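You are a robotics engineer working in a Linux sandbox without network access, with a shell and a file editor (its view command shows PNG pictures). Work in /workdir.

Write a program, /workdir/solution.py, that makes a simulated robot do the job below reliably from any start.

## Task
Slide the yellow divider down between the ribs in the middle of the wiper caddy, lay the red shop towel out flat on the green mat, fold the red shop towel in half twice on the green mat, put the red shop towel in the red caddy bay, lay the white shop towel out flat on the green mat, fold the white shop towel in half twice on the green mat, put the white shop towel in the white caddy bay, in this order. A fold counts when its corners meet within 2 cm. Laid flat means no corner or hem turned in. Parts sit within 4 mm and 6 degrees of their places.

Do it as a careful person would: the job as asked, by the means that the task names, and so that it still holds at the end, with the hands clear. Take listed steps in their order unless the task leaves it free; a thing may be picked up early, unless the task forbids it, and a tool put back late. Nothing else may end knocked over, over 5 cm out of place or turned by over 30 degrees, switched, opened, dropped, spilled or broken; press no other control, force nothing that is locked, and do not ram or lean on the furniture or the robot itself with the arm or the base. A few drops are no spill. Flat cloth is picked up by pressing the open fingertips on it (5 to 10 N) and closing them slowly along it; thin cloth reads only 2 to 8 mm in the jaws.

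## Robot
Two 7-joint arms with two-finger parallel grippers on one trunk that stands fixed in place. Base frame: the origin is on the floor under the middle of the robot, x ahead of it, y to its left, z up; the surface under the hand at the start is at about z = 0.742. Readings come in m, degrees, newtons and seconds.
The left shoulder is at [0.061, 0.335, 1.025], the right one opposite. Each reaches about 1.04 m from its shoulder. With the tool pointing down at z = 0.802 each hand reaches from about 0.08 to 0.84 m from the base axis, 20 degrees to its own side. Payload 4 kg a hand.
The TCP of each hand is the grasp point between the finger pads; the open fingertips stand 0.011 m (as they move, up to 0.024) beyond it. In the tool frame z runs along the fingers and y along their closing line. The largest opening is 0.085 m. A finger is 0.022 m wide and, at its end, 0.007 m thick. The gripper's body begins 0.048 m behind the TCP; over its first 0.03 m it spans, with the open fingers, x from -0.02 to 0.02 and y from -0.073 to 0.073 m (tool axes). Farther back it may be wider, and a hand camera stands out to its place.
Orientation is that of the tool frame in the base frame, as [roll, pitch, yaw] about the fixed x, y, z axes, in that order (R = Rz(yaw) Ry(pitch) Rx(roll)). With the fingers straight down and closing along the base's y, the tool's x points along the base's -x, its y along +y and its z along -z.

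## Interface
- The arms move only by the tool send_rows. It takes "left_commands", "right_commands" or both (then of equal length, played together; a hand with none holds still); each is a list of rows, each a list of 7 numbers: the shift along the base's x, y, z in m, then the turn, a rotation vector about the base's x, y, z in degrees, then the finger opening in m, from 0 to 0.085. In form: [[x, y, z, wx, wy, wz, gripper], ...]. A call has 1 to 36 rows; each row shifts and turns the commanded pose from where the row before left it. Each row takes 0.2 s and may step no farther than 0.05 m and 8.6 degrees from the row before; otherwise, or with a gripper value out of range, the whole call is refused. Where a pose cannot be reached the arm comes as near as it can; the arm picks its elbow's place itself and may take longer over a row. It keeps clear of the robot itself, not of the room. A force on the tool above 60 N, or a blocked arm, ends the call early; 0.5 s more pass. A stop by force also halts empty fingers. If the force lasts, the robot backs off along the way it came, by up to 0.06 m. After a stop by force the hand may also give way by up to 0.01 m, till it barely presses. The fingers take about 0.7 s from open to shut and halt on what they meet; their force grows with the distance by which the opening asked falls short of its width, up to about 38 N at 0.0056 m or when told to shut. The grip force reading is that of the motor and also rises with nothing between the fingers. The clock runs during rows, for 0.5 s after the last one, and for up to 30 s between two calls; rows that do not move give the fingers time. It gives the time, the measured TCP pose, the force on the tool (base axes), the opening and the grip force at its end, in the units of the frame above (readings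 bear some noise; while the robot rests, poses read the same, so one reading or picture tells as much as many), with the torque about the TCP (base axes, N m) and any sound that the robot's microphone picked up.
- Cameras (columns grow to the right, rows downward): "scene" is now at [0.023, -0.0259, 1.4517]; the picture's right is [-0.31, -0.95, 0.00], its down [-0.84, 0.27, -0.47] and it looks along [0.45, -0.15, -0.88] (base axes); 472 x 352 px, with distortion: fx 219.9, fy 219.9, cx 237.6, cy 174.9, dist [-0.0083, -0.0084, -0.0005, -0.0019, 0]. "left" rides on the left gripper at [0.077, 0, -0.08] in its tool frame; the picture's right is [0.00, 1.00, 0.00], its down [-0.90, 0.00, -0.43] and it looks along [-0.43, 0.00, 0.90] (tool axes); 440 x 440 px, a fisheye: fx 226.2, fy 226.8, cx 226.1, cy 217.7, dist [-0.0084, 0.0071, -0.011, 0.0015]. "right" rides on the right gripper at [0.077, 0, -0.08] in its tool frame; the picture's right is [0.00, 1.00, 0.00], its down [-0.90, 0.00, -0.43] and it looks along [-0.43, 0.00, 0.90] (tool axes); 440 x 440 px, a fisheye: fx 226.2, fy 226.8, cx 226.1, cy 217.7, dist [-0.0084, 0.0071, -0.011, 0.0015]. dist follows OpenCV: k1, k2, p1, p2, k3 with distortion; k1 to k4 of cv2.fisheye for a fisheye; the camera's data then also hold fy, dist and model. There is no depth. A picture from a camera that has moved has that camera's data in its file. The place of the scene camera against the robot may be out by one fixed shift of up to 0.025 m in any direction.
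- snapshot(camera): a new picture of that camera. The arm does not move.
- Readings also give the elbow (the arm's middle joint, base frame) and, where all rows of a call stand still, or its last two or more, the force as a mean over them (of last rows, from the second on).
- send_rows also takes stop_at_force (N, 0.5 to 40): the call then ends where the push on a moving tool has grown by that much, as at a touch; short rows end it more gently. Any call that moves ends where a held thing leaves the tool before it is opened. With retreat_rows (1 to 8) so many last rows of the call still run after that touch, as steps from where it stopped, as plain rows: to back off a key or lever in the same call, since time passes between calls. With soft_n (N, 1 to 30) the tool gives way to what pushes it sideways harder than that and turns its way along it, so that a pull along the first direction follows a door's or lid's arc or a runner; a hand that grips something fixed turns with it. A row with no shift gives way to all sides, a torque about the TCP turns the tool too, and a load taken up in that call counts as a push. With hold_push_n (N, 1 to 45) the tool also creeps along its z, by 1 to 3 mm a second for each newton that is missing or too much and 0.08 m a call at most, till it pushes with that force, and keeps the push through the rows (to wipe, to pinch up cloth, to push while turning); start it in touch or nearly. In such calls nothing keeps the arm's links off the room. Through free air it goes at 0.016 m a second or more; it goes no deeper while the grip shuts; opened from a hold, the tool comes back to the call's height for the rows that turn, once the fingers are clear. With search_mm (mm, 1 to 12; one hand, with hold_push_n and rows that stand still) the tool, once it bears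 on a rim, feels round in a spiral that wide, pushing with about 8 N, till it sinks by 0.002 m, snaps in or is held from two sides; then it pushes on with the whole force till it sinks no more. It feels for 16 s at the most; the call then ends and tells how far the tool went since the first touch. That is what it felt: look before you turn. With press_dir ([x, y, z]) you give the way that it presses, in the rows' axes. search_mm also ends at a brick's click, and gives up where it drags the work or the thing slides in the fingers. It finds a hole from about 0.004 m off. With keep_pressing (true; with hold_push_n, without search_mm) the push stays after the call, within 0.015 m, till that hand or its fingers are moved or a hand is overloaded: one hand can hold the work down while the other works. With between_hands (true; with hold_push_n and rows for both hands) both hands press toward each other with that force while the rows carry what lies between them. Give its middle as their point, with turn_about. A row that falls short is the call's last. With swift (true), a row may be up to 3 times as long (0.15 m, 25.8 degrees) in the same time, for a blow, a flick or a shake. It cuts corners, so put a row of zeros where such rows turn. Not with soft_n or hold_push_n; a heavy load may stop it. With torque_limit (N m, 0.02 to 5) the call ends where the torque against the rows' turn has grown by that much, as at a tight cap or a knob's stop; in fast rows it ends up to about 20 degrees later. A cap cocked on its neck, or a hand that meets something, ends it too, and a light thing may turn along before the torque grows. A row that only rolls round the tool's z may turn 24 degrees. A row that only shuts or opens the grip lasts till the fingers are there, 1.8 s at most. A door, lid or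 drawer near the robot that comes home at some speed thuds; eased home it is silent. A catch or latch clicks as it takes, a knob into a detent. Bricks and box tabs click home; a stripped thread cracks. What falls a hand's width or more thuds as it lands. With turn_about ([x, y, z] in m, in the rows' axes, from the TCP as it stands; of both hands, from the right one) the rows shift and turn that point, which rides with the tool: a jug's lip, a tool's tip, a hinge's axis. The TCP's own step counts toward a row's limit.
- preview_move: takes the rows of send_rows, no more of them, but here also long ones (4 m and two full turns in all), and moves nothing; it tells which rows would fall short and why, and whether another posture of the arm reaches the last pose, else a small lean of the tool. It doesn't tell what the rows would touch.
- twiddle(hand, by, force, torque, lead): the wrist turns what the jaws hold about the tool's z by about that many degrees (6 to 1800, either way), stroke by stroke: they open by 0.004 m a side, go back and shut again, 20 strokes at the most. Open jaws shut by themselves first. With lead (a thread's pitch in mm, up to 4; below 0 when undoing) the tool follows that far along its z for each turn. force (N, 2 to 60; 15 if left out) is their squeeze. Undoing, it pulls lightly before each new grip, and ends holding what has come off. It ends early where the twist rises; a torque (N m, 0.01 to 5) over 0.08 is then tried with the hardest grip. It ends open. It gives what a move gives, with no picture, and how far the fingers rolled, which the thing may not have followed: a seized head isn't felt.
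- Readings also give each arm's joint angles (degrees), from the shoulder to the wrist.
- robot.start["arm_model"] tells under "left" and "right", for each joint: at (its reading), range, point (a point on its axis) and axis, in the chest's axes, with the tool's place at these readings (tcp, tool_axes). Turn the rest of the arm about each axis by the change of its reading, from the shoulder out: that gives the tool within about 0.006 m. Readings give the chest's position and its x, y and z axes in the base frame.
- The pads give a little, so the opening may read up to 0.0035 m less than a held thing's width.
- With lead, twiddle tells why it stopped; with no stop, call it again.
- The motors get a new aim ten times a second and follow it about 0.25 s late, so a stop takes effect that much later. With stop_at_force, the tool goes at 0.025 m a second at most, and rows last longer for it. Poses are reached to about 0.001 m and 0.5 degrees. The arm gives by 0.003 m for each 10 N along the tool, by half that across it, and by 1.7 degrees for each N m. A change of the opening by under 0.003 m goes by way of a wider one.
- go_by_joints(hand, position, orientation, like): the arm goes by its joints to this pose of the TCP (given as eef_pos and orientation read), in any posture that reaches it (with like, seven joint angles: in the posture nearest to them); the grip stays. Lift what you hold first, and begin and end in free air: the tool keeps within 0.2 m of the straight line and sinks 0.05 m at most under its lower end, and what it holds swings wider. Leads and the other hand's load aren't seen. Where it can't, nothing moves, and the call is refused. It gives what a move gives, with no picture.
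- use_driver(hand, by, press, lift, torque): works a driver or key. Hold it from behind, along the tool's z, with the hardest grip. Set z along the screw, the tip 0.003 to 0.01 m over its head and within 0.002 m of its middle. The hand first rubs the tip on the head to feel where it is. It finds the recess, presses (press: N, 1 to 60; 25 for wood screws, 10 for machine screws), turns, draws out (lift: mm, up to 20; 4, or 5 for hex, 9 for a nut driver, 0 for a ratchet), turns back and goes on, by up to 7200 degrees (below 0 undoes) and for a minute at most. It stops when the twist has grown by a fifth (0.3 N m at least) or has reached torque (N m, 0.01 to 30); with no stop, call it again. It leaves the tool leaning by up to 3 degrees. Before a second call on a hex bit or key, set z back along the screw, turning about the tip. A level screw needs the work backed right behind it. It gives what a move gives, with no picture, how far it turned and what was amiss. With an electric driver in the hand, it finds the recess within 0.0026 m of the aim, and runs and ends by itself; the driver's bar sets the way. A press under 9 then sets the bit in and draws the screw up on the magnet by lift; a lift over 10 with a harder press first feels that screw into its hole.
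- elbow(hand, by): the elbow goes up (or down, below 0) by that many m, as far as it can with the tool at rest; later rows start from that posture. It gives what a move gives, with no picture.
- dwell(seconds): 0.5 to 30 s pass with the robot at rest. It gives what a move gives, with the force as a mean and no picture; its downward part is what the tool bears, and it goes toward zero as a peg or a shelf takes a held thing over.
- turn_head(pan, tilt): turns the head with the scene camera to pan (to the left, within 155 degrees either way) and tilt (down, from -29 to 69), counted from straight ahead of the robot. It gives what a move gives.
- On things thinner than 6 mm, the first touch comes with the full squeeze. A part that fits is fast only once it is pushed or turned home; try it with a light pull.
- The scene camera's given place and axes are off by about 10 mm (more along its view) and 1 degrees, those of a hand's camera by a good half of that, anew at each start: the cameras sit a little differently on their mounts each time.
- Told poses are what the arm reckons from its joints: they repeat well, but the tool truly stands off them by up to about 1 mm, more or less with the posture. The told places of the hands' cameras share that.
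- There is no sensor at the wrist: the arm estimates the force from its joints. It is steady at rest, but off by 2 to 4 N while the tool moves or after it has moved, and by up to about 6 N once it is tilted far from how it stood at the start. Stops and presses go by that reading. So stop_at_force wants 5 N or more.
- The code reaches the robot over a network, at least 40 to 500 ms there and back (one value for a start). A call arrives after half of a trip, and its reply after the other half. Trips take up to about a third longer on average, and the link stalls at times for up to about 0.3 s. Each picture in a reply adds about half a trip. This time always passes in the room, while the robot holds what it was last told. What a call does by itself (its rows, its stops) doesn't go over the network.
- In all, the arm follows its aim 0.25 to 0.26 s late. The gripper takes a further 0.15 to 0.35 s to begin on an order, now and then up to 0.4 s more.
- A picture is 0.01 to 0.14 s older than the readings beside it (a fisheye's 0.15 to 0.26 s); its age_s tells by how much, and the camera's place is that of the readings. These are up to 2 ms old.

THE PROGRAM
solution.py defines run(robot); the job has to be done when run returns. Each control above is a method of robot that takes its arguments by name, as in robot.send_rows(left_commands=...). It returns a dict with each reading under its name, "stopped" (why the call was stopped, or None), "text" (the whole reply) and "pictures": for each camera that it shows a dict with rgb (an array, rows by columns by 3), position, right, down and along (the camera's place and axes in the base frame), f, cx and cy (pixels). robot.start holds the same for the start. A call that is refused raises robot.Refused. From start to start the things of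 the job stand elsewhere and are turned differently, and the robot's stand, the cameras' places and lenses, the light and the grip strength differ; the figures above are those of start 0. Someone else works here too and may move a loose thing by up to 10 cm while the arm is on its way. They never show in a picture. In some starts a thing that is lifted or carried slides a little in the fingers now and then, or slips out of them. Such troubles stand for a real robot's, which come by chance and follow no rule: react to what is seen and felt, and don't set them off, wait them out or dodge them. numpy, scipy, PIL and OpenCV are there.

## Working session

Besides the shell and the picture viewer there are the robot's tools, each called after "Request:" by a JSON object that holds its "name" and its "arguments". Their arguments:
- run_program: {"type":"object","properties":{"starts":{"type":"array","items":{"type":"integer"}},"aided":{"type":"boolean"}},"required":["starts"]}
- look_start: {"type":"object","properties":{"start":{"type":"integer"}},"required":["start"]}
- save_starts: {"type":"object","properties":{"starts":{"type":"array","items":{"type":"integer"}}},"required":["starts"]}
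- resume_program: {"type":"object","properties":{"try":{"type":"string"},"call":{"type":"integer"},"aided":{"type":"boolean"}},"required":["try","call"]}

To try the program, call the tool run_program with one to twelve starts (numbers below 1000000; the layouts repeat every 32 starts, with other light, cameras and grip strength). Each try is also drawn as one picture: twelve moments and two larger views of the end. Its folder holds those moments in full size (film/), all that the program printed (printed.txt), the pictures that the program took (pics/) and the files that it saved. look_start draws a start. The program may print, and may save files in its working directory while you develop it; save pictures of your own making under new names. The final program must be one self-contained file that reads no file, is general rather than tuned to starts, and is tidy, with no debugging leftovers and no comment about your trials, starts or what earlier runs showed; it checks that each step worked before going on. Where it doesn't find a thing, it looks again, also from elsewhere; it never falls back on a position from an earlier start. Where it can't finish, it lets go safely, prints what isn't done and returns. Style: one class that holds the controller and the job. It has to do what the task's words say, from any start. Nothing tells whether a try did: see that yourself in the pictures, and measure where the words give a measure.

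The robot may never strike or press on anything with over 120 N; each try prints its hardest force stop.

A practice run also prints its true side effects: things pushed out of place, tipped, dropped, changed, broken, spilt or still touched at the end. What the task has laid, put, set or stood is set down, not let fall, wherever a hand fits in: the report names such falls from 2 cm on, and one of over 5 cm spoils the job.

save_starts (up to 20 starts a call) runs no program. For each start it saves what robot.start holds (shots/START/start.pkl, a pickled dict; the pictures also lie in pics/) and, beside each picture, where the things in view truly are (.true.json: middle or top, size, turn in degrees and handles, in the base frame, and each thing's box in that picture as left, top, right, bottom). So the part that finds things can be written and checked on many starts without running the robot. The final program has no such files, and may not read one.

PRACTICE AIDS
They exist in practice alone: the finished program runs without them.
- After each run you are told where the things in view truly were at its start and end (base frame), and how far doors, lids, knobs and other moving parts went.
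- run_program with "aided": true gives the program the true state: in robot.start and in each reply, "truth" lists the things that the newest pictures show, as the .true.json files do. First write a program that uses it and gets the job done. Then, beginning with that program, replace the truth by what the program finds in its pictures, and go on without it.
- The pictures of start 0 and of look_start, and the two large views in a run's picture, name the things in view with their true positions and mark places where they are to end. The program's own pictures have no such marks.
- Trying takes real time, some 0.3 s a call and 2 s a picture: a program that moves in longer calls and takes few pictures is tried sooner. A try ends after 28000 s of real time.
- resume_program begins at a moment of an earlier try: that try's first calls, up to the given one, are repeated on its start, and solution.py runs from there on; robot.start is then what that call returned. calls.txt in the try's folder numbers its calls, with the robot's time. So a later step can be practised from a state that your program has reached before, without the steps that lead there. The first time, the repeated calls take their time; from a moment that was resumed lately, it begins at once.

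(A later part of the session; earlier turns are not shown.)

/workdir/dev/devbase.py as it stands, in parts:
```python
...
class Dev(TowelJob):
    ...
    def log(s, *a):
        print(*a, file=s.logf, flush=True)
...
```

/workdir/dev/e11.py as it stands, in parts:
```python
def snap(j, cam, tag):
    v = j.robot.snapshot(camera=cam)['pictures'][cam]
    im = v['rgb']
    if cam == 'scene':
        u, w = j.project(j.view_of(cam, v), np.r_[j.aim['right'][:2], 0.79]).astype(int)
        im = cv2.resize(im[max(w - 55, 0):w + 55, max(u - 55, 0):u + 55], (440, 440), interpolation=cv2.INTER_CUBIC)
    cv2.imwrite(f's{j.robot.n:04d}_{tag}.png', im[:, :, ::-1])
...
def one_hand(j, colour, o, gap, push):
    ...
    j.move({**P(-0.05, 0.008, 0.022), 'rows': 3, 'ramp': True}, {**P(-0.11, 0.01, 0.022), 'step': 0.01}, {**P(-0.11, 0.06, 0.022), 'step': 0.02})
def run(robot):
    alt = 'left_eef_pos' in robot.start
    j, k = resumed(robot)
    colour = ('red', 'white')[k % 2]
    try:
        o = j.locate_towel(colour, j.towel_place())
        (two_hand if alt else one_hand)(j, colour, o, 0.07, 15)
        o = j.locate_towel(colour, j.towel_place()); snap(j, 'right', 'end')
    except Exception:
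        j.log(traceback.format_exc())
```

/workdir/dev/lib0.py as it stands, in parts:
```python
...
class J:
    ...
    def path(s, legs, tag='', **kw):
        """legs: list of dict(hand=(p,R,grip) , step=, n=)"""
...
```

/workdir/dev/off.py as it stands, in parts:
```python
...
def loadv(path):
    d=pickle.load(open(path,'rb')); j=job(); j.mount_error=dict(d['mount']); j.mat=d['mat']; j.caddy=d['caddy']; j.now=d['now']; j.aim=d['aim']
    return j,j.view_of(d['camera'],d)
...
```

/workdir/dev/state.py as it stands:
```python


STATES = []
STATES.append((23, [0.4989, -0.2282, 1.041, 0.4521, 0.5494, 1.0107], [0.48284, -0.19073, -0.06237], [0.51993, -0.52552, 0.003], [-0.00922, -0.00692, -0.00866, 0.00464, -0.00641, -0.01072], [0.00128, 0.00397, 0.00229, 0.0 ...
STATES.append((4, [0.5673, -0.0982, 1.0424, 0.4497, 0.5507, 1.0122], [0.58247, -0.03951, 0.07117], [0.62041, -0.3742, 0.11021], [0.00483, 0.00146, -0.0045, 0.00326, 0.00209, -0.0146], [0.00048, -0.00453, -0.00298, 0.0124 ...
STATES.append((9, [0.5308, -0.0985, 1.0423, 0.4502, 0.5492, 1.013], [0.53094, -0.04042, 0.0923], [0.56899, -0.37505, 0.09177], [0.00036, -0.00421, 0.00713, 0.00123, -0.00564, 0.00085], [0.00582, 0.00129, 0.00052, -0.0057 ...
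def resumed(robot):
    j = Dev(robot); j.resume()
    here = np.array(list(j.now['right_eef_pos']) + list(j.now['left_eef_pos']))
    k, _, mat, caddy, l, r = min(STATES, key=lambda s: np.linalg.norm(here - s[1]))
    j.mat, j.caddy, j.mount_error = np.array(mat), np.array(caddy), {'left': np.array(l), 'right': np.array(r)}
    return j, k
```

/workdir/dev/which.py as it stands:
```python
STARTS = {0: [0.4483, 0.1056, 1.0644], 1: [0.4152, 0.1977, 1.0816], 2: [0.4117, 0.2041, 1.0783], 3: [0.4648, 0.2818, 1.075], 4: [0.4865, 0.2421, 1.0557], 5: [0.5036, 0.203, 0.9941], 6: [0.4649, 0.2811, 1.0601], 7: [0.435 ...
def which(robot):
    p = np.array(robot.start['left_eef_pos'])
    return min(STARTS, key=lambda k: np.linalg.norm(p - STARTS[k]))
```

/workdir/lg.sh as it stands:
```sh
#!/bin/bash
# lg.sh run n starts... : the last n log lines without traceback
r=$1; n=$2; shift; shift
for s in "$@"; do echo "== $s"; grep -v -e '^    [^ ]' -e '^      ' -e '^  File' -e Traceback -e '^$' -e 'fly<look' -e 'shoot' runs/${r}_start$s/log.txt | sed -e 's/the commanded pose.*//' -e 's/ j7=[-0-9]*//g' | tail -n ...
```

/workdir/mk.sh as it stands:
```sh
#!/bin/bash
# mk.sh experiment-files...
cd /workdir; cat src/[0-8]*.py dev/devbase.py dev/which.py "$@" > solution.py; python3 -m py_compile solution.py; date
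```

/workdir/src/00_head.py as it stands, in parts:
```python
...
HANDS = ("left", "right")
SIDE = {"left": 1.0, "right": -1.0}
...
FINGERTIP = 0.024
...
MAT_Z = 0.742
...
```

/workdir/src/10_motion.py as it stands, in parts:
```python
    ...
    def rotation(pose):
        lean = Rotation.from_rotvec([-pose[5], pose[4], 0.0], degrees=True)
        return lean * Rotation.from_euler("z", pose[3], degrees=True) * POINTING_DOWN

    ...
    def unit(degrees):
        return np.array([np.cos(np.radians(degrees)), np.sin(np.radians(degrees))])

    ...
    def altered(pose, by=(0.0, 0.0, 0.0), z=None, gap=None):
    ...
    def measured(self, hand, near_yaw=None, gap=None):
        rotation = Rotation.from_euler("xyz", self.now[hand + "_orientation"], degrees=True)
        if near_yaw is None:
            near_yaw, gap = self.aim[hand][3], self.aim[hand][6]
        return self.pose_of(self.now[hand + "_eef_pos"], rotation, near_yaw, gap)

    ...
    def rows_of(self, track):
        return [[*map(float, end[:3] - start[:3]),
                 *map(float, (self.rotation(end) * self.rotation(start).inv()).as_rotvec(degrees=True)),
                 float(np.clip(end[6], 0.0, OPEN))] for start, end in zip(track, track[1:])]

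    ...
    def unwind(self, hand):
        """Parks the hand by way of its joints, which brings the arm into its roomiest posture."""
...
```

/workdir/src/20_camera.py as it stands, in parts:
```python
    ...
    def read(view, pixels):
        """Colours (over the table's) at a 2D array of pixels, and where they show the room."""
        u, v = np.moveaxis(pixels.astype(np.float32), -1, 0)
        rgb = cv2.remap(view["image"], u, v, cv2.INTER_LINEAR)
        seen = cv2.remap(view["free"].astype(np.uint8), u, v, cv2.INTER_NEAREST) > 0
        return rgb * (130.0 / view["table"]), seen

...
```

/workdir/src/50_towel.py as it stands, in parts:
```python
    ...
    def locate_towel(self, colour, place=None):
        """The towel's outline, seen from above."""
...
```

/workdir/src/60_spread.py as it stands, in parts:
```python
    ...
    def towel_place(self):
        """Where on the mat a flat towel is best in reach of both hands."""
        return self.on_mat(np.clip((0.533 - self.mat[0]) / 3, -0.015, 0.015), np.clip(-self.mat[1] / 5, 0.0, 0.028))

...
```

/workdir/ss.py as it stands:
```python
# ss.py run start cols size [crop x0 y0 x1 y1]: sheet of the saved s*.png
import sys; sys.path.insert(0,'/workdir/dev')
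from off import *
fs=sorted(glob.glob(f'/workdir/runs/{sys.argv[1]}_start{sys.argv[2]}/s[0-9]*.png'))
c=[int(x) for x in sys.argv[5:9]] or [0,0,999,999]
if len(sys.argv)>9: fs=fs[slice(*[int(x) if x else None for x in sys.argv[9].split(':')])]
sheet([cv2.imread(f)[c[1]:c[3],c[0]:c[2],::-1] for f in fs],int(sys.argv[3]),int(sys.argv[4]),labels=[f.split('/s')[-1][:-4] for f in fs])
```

Request:
{"name": "resume_program", "arguments": {"try": "015_start4", "call": 78, "aided": true}}

```text
start 4: the program ran to its end; ended at 226 s after 7 calls; force stops 0; side effects: none; picture: runs/018_start4/film.png
truly, at the start (base frame, m): yellow divider middle [0.815, 0.009, 0.774], turned -98.0 degrees; red shop towel middle [0.533, 0.296, 0.754], its own corners [[0.451, 0.35, 0.746], [0.485, 0.269, 0.767], [0.636, 0.248, 0.741], [0.58, 0.389, 0.741]], 27% lying open; green mat top [0.583, -0.04, 0.742], turned -90.0 degrees; red caddy bay top [0.72, -0.375, 0.744], turned -90.0 degrees; white shop towel middle [0.774, 0.31, 0.751], its own corners [[0.729, 0.191, 0.741], [0.869, 0.242, 0.741], [0.842, 0.403, 0.741], [0.716, 0.372, 0.759]], 33% lying open; white caddy bay top [0.52, -0.375, 0.744], turned -90.0 degrees; wiper caddy middle [0.62, -0.375, 0.762], turned -90.0 degrees
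truly, at the end (base frame, m): yellow divider middle [0.815, 0.009, 0.774], turned -98.0 degrees; red shop towel middle [0.577, -0.033, 0.744], its own corners [[0.488, 0.111, 0.744], [0.526, -0.186, 0.746], [0.518, -0.187, 0.743], [0.495, 0.112, 0.743]], 52% lying open; green mat top [0.583, -0.04, 0.742], turned -90.0 degrees; red caddy bay top [0.72, -0.375, 0.744], turned -90.0 degrees; white shop towel middle [0.774, 0.31, 0.751], its own corners [[0.729, 0.191, 0.741], [0.869, 0.242, 0.741], [0.842, 0.403, 0.741], [0.716, 0.372, 0.759]], 33% lying open; white caddy bay top [0.52, -0.375, 0.744], turned -90.0 degrees; divider rest middle [0.815, 0.009, 0.751], turned -98.0 degrees; wiper caddy middle [0.62, -0.375, 0.762], turned -90.0 degrees
```

Request:
{"name": "resume_program", "arguments": {"try": "015_start4", "call": 79, "aided": true}}

```text
start 4: the program ran to its end; ended at 228 s after 7 calls; force stops 0; side effects: none; picture: runs/019_start4/film.png
truly, at the start (base frame, m): yellow divider middle [0.815, 0.009, 0.774], turned -98.0 degrees; red shop towel middle [0.533, 0.296, 0.754], its own corners [[0.451, 0.35, 0.746], [0.485, 0.269, 0.767], [0.636, 0.248, 0.741], [0.58, 0.389, 0.741]], 27% lying open; green mat top [0.583, -0.04, 0.742], turned -90.0 degrees; red caddy bay top [0.72, -0.375, 0.744], turned -90.0 degrees; white shop towel middle [0.774, 0.31, 0.751], its own corners [[0.729, 0.191, 0.741], [0.869, 0.242, 0.741], [0.842, 0.403, 0.741], [0.716, 0.372, 0.759]], 33% lying open; white caddy bay top [0.52, -0.375, 0.744], turned -90.0 degrees; wiper caddy middle [0.62, -0.375, 0.762], turned -90.0 degrees
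truly, at the end (base frame, m): yellow divider middle [0.815, 0.009, 0.774], turned -98.0 degrees; red shop towel middle [0.577, -0.033, 0.744], its own corners [[0.488, 0.111, 0.744], [0.526, -0.186, 0.746], [0.518, -0.187, 0.743], [0.495, 0.112, 0.743]], 52% lying open; green mat top [0.583, -0.04, 0.742], turned -90.0 degrees; red caddy bay top [0.72, -0.375, 0.744], turned -90.0 degrees; white shop towel middle [0.774, 0.31, 0.751], its own corners [[0.729, 0.191, 0.741], [0.869, 0.242, 0.741], [0.842, 0.403, 0.741], [0.716, 0.372, 0.759]], 33% lying open; white caddy bay top [0.52, -0.375, 0.744], turned -90.0 degrees; divider rest middle [0.815, 0.009, 0.751], turned -98.0 degrees; wiper caddy middle [0.62, -0.375, 0.762], turned -90.0 degrees
```

```bash
cd /workdir; ls -ld --time-style=full-iso runs/01[89]*; ./lg.sh 018 30 4; ./lg.sh 019 30 4
```

```text
drwxr-xr-x 4 agent agent 4096 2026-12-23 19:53:31.734049951 +0000 runs/018_start4
drwxr-xr-x 4 agent agent 4096 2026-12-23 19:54:15.462052042 +0000 runs/019_start4
== 4
   TRUTH seen red [[0.488, 0.111, 0.744], [0.526, -0.186, 0.746], [0.518, -0.187, 0.743], [0.495, 0.112, 0.743]] open 0.52 top 0.759
{'left': array([ 0.514 , -0.0359,  0.7704,  5.9959, -8.9508, -0.9401,  0.07  ]), 'right': array([   0.6296,   -0.0238,    0.7704, -174.0041,    8.9508,    0.9401,    0.07  ])}
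[3] t=209.2 fly<pinch | l18 [0.5126, -0.0147, 0.8772] F=[-2.1, 1.1, 1.0] gap=70.5 g=0.1 | r18 [0.6285, -0.0239, 0.8725] F=[-0.8, -0.8, 0.1] gap=69.9 g=0.1 !! left hand out of reach, approached as far as the arm can: row 15 (row 15: the arm would meet the other arm; short by 0.023 m and 3.0 degrees)
[4] t=210.2 fly<pinch | l2 [0.512, -0.0143, 0.8871] F=[-0.6, 0.9, -0.6] gap=70.5 g=0.0 | r2 [0.6285, -0.0237, 0.9123] F=[-0.1, -0.3, 0.6] gap=69.9 g=0.1 !! left hand out of reach, approached as far as the arm can: row 1 (row 1: the arm would meet the other arm; short by 0.028 m and 0.0 degrees)
[5] t=213.2 unwind<fly | l0 [0.45, 0.5504, 1.0119] F=[-1.4, 0.2, -1.1] gap=70.5 g=0.0
[6] t=221.1 unwind<fly | r0 [0.4501, -0.5497, 1.0122] F=[-0.5, 1.1, -0.2] gap=69.9 g=0.1
[7] t=226.2 fly<pinch | l18 [0.512, -0.0109, 0.8785] F=[-1.1, 0.5, 1.0] gap=70.5 g=0.1 | r18 [0.6304, -0.0231, 0.8735] F=[-0.1, -0.4, -0.6] gap=69.9 g=0.1 !! left hand out of reach, approached as far as the arm can: row 15 (row 15: the arm would meet the other arm; short by 0.027 m and 4.0 degrees)
RuntimeError: a pose was out of reach
== 4
   TRUTH seen red [[0.488, 0.111, 0.744], [0.526, -0.186, 0.746], [0.518, -0.187, 0.743], [0.495, 0.112, 0.743]] open 0.52 top 0.759
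{'left': array([ 0.514 , -0.0356,  0.7704,  5.422 , -8.9597, -0.8504,  0.07  ]), 'right': array([   0.6296,   -0.0246,    0.7704, -174.578 ,    8.9597,    0.8504,    0.07  ])}
[3] t=210.6 fly<pinch | l18 [0.5132, -0.0237, 0.8751] F=[-1.3, 0.2, -1.5] gap=70.5 g=0.1 | r18 [0.6283, -0.0247, 0.8723] F=[-0.8, 0.2, 0.7] gap=69.9 g=0.1 !! left hand out of reach, approached as far as the arm can: row 15 (row 15: the arm would meet the other arm; short by 0.011 m and 2.0 degrees)
[4] t=212.1 fly<pinch | l2 [0.5133, -0.0234, 0.8951] F=[-1.8, 0.5, -1.2] gap=70.5 g=0.0 | r2 [0.6287, -0.025, 0.9114] F=[-0.4, 0.3, 0.0] gap=69.9 g=0.0 !! left hand out of reach, approached as far as the arm can: row 1 (row 1: the arm would meet the other arm; short by 0.018 m and 0.0 degrees)
[5] t=215.2 unwind<fly | l0 [0.45, 0.5506, 1.0117] F=[-0.9, 0.1, 0.0] gap=70.5 g=0.0
[6] t=223.2 unwind<fly | r0 [0.4499, -0.5498, 1.0114] F=[0.1, 0.9, -0.1] gap=69.9 g=0.0
[7] t=228.3 fly<pinch | l18 [0.5116, -0.0108, 0.8787] F=[-1.1, 0.2, -0.6] gap=70.5 g=0.1 | r18 [0.63, -0.0247, 0.8731] F=[-1.1, -0.4, -0.1] gap=69.9 g=0.0 !! left hand out of reach, approached as far as the arm can: row 15 (row 15: the arm would meet the other arm; short by 0.027 m and 4.0 degrees)
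RuntimeError: a pose was out of reach
```

```bash
cd /workdir && python3 - <<'E'
s=open('dev/e11.py').read()
i=s.index('def run(')
s=s[:i]+'''def scan(j):
    import re
    for h in HANDS: j.unwind(h)
    for centre in ((0.57, -0.03), (0.56, -0.16), (0.48, -0.16)):
        for along in (90, 60, 45, 120, 135, 150, 180):
            out = []
            for lean in (0, 9, 15, 21, 30):
                rows = {}
                for h in HANDS:
                    at = np.array(centre) + SIDE[h] * 0.059 * j.unit(along)
                    yaw = along + 180 if h == 'left' else along - 360
                    if along > 115: yaw = along - 180 if h == 'left' else along - 360
                    if along < 65: yaw = along + 180 if h == 'left' else along
                    pose = np.r_[at, MAT_Z + 0.003, yaw, -lean * j.unit(yaw), 0.07]
                    pose[:3] -= j.rotation(pose).apply([0, 0, FINGERTIP])
                    out_ = j.altered(pose, by=np.r_[SIDE[h] * 0.1 * j.unit(along), 0.1])
                    rows[h + '_commands'] = j.rows_of(list(np.linspace(j.aim[h], out_, 6)) + [pose])
                t = j.robot._r.preview_move(**rows)['text']
                if lean == 0 and along == 90: j.log(t)
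                m = re.findall(r'row (\\d+): ([a-z 0-9]+)[^;]*; short by ([\\d.]+) m and ([\\d.]+)', t)
                out.append(str(lean) + ':' + ('ok' if not m else ','.join(f'{a}{b[-9:]}{c}' for a, b, c, d in m[-1:])))
            j.log('SCAN', centre, along, *out)
def run(robot):
    j, k = resumed(robot)
    colour = ('red', 'white')[k % 2]
    try:
        scan(j)
        o = j.locate_towel(colour, j.towel_place())
        one_hand(j, colour, o, 0.07, 15)
        o = j.locate_towel(colour, j.towel_place()); snap(j, 'right', 'end')
    except Exception:
        j.log(traceback.format_exc())
'''
open('dev/e12.py','w').write(s)
E
./mk.sh dev/state.py dev/e12.py
```

```text
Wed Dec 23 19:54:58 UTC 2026
```

Request:
{"name": "resume_program", "arguments": {"try": "015_start4", "call": 78, "aided": true}}

```text
start 4: the program ran to its end; ended at 267 s after 125 calls; force stops 0; side effects: none; picture: runs/020_start4/film.png
truly, at the start (base frame, m): yellow divider middle [0.815, 0.009, 0.774], turned -98.0 degrees; red shop towel middle [0.533, 0.296, 0.754], its own corners [[0.451, 0.35, 0.746], [0.485, 0.269, 0.767], [0.636, 0.248, 0.741], [0.58, 0.389, 0.741]], 27% lying open; green mat top [0.583, -0.04, 0.742], turned -90.0 degrees; red caddy bay top [0.72, -0.375, 0.744], turned -90.0 degrees; white shop towel middle [0.774, 0.31, 0.751], its own corners [[0.729, 0.191, 0.741], [0.869, 0.242, 0.741], [0.842, 0.403, 0.741], [0.716, 0.372, 0.759]], 33% lying open; white caddy bay top [0.52, -0.375, 0.744], turned -90.0 degrees; wiper caddy middle [0.62, -0.375, 0.762], turned -90.0 degrees
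truly, at the end (base frame, m): yellow divider middle [0.815, 0.009, 0.774], turned -98.0 degrees; red shop towel middle [0.575, -0.035, 0.751], its own corners [[0.486, 0.023, 0.743], [0.514, 0.022, 0.743], [0.519, 0.038, 0.748], [0.504, 0.036, 0.75]], 26% lying open; green mat top [0.583, -0.04, 0.742], turned -90.0 degrees; red caddy bay top [0.72, -0.375, 0.744], turned -90.0 degrees; white shop towel middle [0.774, 0.31, 0.751], its own corners [[0.729, 0.191, 0.741], [0.869, 0.242, 0.741], [0.842, 0.403, 0.741], [0.716, 0.372, 0.759]], 33% lying open; white caddy bay top [0.52, -0.375, 0.744], turned -90.0 degrees; divider rest middle [0.815, 0.009, 0.751], turned -98.0 degrees; wiper caddy middle [0.62, -0.375, 0.762], turned -90.0 degrees
```

```bash
cd /workdir; W=260 ./lg.sh 020 70 4; python3 ss.py 020 4 3 440
```

```text
== 4
[1] t=205.4 unwind<scan | l0 [0.4498, 0.5501, 1.012] F=[-1.5, 1.1, -0.1] gap=85.2 g=0.1
[2] t=209.4 unwind<scan | r0 [0.4494, -0.5501, 1.0124] F=[-0.5, -0.8, 0.3] gap=84.8 g=0.0
every row is in reach
SCAN (0.57, -0.03) 90 0:ok 9:ok 15:ok 21:ok 30:ok
SCAN (0.57, -0.03) 60 0:ok 9:ok 15:ok 21:ok 30:ok
SCAN (0.57, -0.03) 45 0:ok 9:ok 15:ok 21:ok 30:5 its end 0.04
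SCAN (0.57, -0.03) 120 0:ok 9:ok 15:ok 21:ok 30:ok
SCAN (0.57, -0.03) 135 0:ok 9:ok 15:ok 21:ok 30:5joint 40.029
SCAN (0.57, -0.03) 150 0:ok 9:ok 15:5 its end 0.032 21:5stretched0.065 30:5 its end 0.107
SCAN (0.57, -0.03) 180 0:5 its end 0.019 9:5 its end 0.081 15:5 its end 0.118 21:4joint 40.028 30:4 its end 0.071
every row is in reach
SCAN (0.56, -0.16) 90 0:ok 9:ok 15:ok 21:ok 30:ok
SCAN (0.56, -0.16) 60 0:ok 9:ok 15:ok 21:ok 30:ok
SCAN (0.56, -0.16) 45 0:ok 9:5 its end 0.017 15:5 its end 0.032 21:5 its end 0.048 30:5 its end 0.074
SCAN (0.56, -0.16) 120 0:ok 9:ok 15:ok 21:ok 30:ok
SCAN (0.56, -0.16) 135 0:ok 9:ok 15:ok 21:ok 30:5 its end 0.012
SCAN (0.56, -0.16) 150 0:ok 9:ok 15:ok 21:5joint 40.026 30:5 its end 0.075
SCAN (0.56, -0.16) 180 0:5other arm0.026 9:5 its end 0.015 15:5 its end 0.057 21:5 its end 0.092 30:4 its end 0.035
every row is in reach
SCAN (0.48, -0.16) 90 0:ok 9:ok 15:ok 21:ok 30:ok
SCAN (0.48, -0.16) 60 0:ok 9:ok 15:ok 21:ok 30:ok
SCAN (0.48, -0.16) 45 0:ok 9:ok 15:ok 21:ok 30:5 its end 0.007
SCAN (0.48, -0.16) 120 0:ok 9:ok 15:ok 21:ok 30:ok
SCAN (0.48, -0.16) 135 0:ok 9:ok 15:ok 21:ok 30:ok
SCAN (0.48, -0.16) 150 0:ok 9:ok 15:ok 21:ok 30:ok
SCAN (0.48, -0.16) 180 0:ok 9:ok 15:ok 21:ok 30:5 its end 0.052
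   TRUTH seen red [[0.488, 0.111, 0.744], [0.526, -0.186, 0.746], [0.518, -0.187, 0.743], [0.495, 0.112, 0.743]] open 0.52 top 0.759
[5] t=226.5 fly<pinch | l15 [0.4498, 0.55, 1.0119] F=[-0.7, 1.4, 0.3] gap=85.2 g=0.0 | r15 [0.5769, -0.0291, 0.8279] F=[-1.0, -1.0, 0.2] gap=69.9 g=0.1
[7] t=228.4 pinch<one_hand | r6 [0.5776, -0.0291, 0.7684] F=[-1.1, -0.8, 0.4] gap=69.9 g=0.2
[8] t=238.6 squeeze<pinch | r27 [0.581, -0.026, 0.7677] F=[-0.2, -0.5, 16.3] gap=2.3 g=37.2
   TRUTH pinched red [[0.492, 0.084, 0.744], [0.528, -0.148, 0.746], [0.523, -0.167, 0.743], [0.498, 0.088, 0.743]] open 0.43 top 0.772
[10] t=246.6 carry<one_hand | l36 [0.5722, 0.35, 0.9018] F=[-2.0, -1.1, -0.3] gap=85.2 g=0.1 | r36 [0.5769, 0.0611, 0.9223] F=[-0.5, 0.1, -0.5] gap=2.3 g=37.0
[11] t=247.4 carry<one_hand | l1 [0.5771, 0.3424, 0.8974] F=[-1.9, -0.9, -2.8] gap=85.2 g=0.1 | r1 [0.5768, 0.0611, 0.9224] F=[-0.8, -0.1, 0.0] gap=2.3 g=36.7
   TRUTH hang red [[0.5, 0.072, 0.779], [0.522, 0.031, 0.778], [0.518, 0.036, 0.754], [0.513, 0.064, 0.771]] open 0.09 top 0.926
[15] t=251.2 carry<one_hand | r14 [0.5779, -0.0785, 0.7786] F=[0.1, 0.3, 6.8] gap=2.3 g=37.6
   TRUTH down red [[0.491, 0.033, 0.743], [0.515, 0.022, 0.743], [0.52, 0.038, 0.747], [0.506, 0.04, 0.75]] open 0.23 top 0.782
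[17] t=260.2 one_hand<run | r13 [0.577, -0.1391, 0.8297] F=[-0.2, 0.6, -0.8] gap=22.0 g=0.0
   TRUTH seen red [[0.486, 0.023, 0.743], [0.514, 0.022, 0.743], [0.519, 0.038, 0.748], [0.504, 0.036, 0.75]] open 0.26 top 0.774
```

View /workdir/pics/m.png

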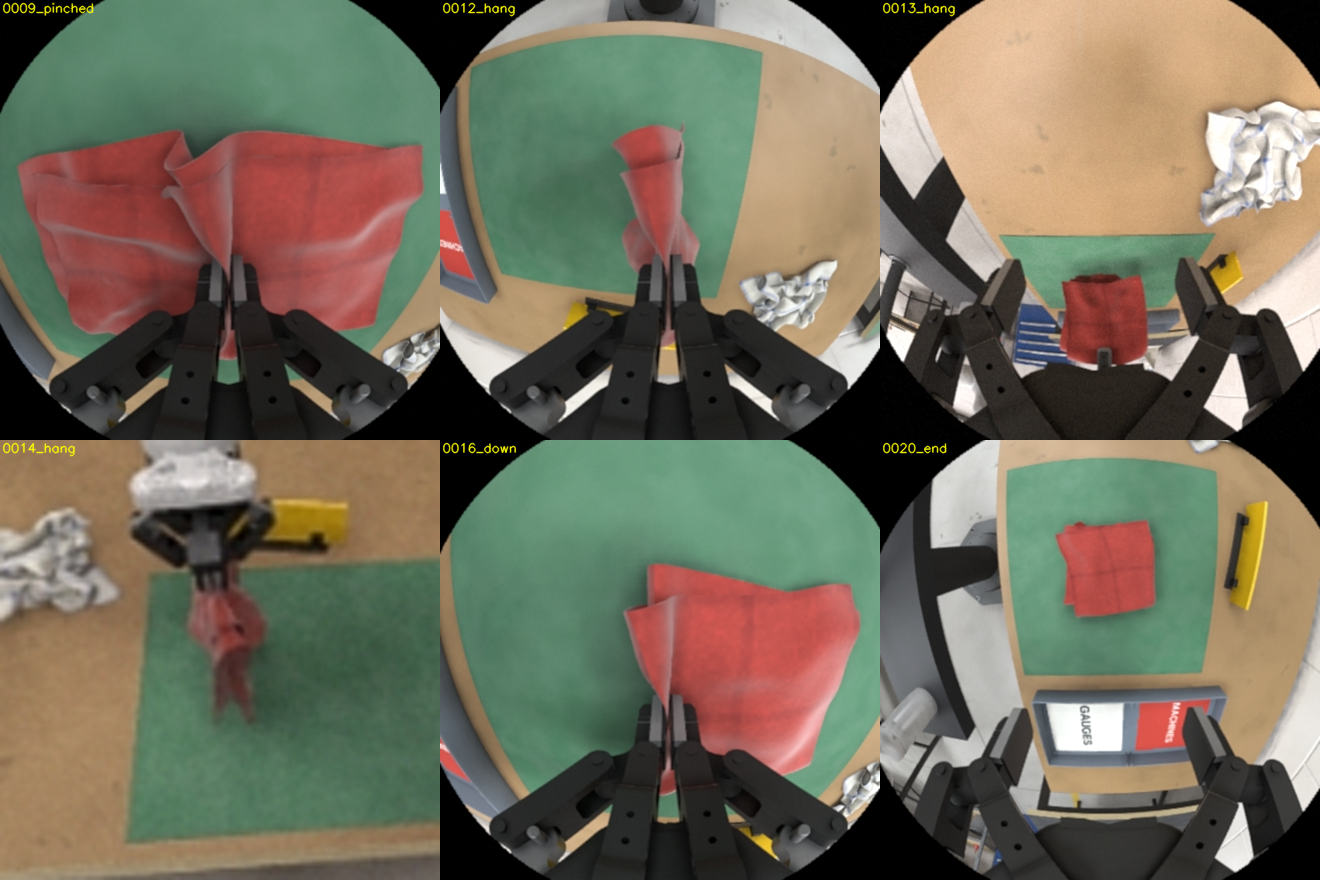

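```bash
cd /workdir && cat > f1.py <<'E'
import re,sys,numpy as np
np.set_printoptions(precision=0,suppress=True,linewidth=200)
for a in sys.argv[1:]:
    L=open(f'/workdir/runs/{a}/log.txt').read().split('\n')
    for i,l in enumerate(L):
        if 'TRUTH fold1' not in l: continue
        g=lambda l: np.array(eval(l[l.index('[['):l.index(']]')+2]))*1000
        after=g(l); k=max(n for n in range(i) if 'pinch<fold_once' in L[n]); b=max(n for n in range(k) if 'TRUTH' in L[n]); before=g(L[b])
        P=lambda l:[np.array(eval(x))*1000 for x in re.findall(r'[lr]\d+ (\[[^]]*\])',l)]
        p0=P(L[k]); p1=P(L[k+1])
        order=np.argsort(-before[:,1]); out=a+' '
        for h,pair in enumerate((order[:2],order[2:])):
            far,near=pair[np.argsort(-before[pair,0])]
            mid=(before[far]+before[near])/2
            out+=f" | len {np.linalg.norm(before[far]-before[near]):.0f} skew {before[far,1]-before[near,1]:4.0f} off {p0[h][0]-mid[0]:4.1f} drift {p1[h][0]-p0[h][0]:4.1f} far-near {(after[far]-after[near])[:2]}"
        print(out, 'hems', 'near' if after[:,0].mean()<before[:,0].mean() else 'far')
E
python3 f1.py 015_start{1,2,3,4,21,23} 017_start9
```

```text
015_start1  | len 297 skew   29 off -5.5 drift  1.4 far-near [4. 6.] | len 296 skew   25 off -0.7 drift  0.7 far-near [14. 12.] hems near
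015_start2  | len 294 skew    9 off -0.7 drift  2.2 far-near [  4. -20.] | len 289 skew    9 off -1.6 drift  2.7 far-near [-23. -17.] hems far
015_start3  | len 297 skew   -7 off -1.9 drift  0.7 far-near [-4. -2.] | len 288 skew   -2 off -4.8 drift  1.9 far-near [23.  2.] hems far
015_start4  | len 301 skew   -1 off -0.3 drift  0.8 far-near [7. 1.] | len 297 skew   -4 off -2.8 drift  1.6 far-near [-8. -1.] hems near
015_start21  | len 297 skew   -2 off  0.3 drift  1.9 far-near [14. 10.] | len 270 skew    1 off  4.4 drift  1.5 far-near [-23.  12.] hems near
015_start23  | len 292 skew    8 off -1.9 drift  1.0 far-near [0. 2.] | len 289 skew   15 off -0.4 drift  2.0 far-near [-9.  9.] hems far
017_start9  | len 292 skew   18 off  1.2 drift  1.4 far-near [ 5. 14.] | len 281 skew   15 off -4.1 drift  3.9 far-near [ 5. 15.] hems near
```

```bash
cd /workdir && cat > /tmp/a.py <<'E'
import sys; sys.path.insert(0,'/workdir/dev')
from off import *
for s in (2,3,4,21):
    out=[]
    for f in sorted(glob.glob(f'/workdir/runs/015_start{s}/v*still*.pkl'))[1:7]:
        j,v=loadv(f)
        for h in HANDS:
            m=j.measured(h); out.append('%.2f'%(m[4:6]@j.unit(m[3]+90)))
    print(s,out, j.now['right_wrist_torque'], j.now['left_wrist_torque'])
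E
python3 /tmp/a.py; grep -m3 -A12 'hold_push' runs/020_start4/calls.txt | cut -c1-250 | head -20
```

```text
2 ['0.10', '-0.00', '-0.10', '0.50', '-0.50', '0.30', '0.20', '0.10', '0.30', '0.30', '-0.30', '0.30'] [0.08, -0.13, -0.1] [0.03, -0.19, 0.03]
3 ['0.18', '-0.10', '0.10', '0.00', '0.00', '-0.00', '-0.00', '0.00'] [0.06, 0.24, 0.23] [-0.02, 0.01, 0.32]
4 ['-0.20', '0.10', '-0.10', '0.10', '-0.10', '0.20', '-0.10', '0.10'] [0.11, 0.1, 0.09] [-0.1, -0.24, 0.05]
21 ['0.10', '0.30', '0.00', '0.20', '-0.00', '0.20', '0.30', '0.40', '0.00', '0.10'] [0.05, 0.13, -0.04] [-0.03, 0.12, 0.09]
```

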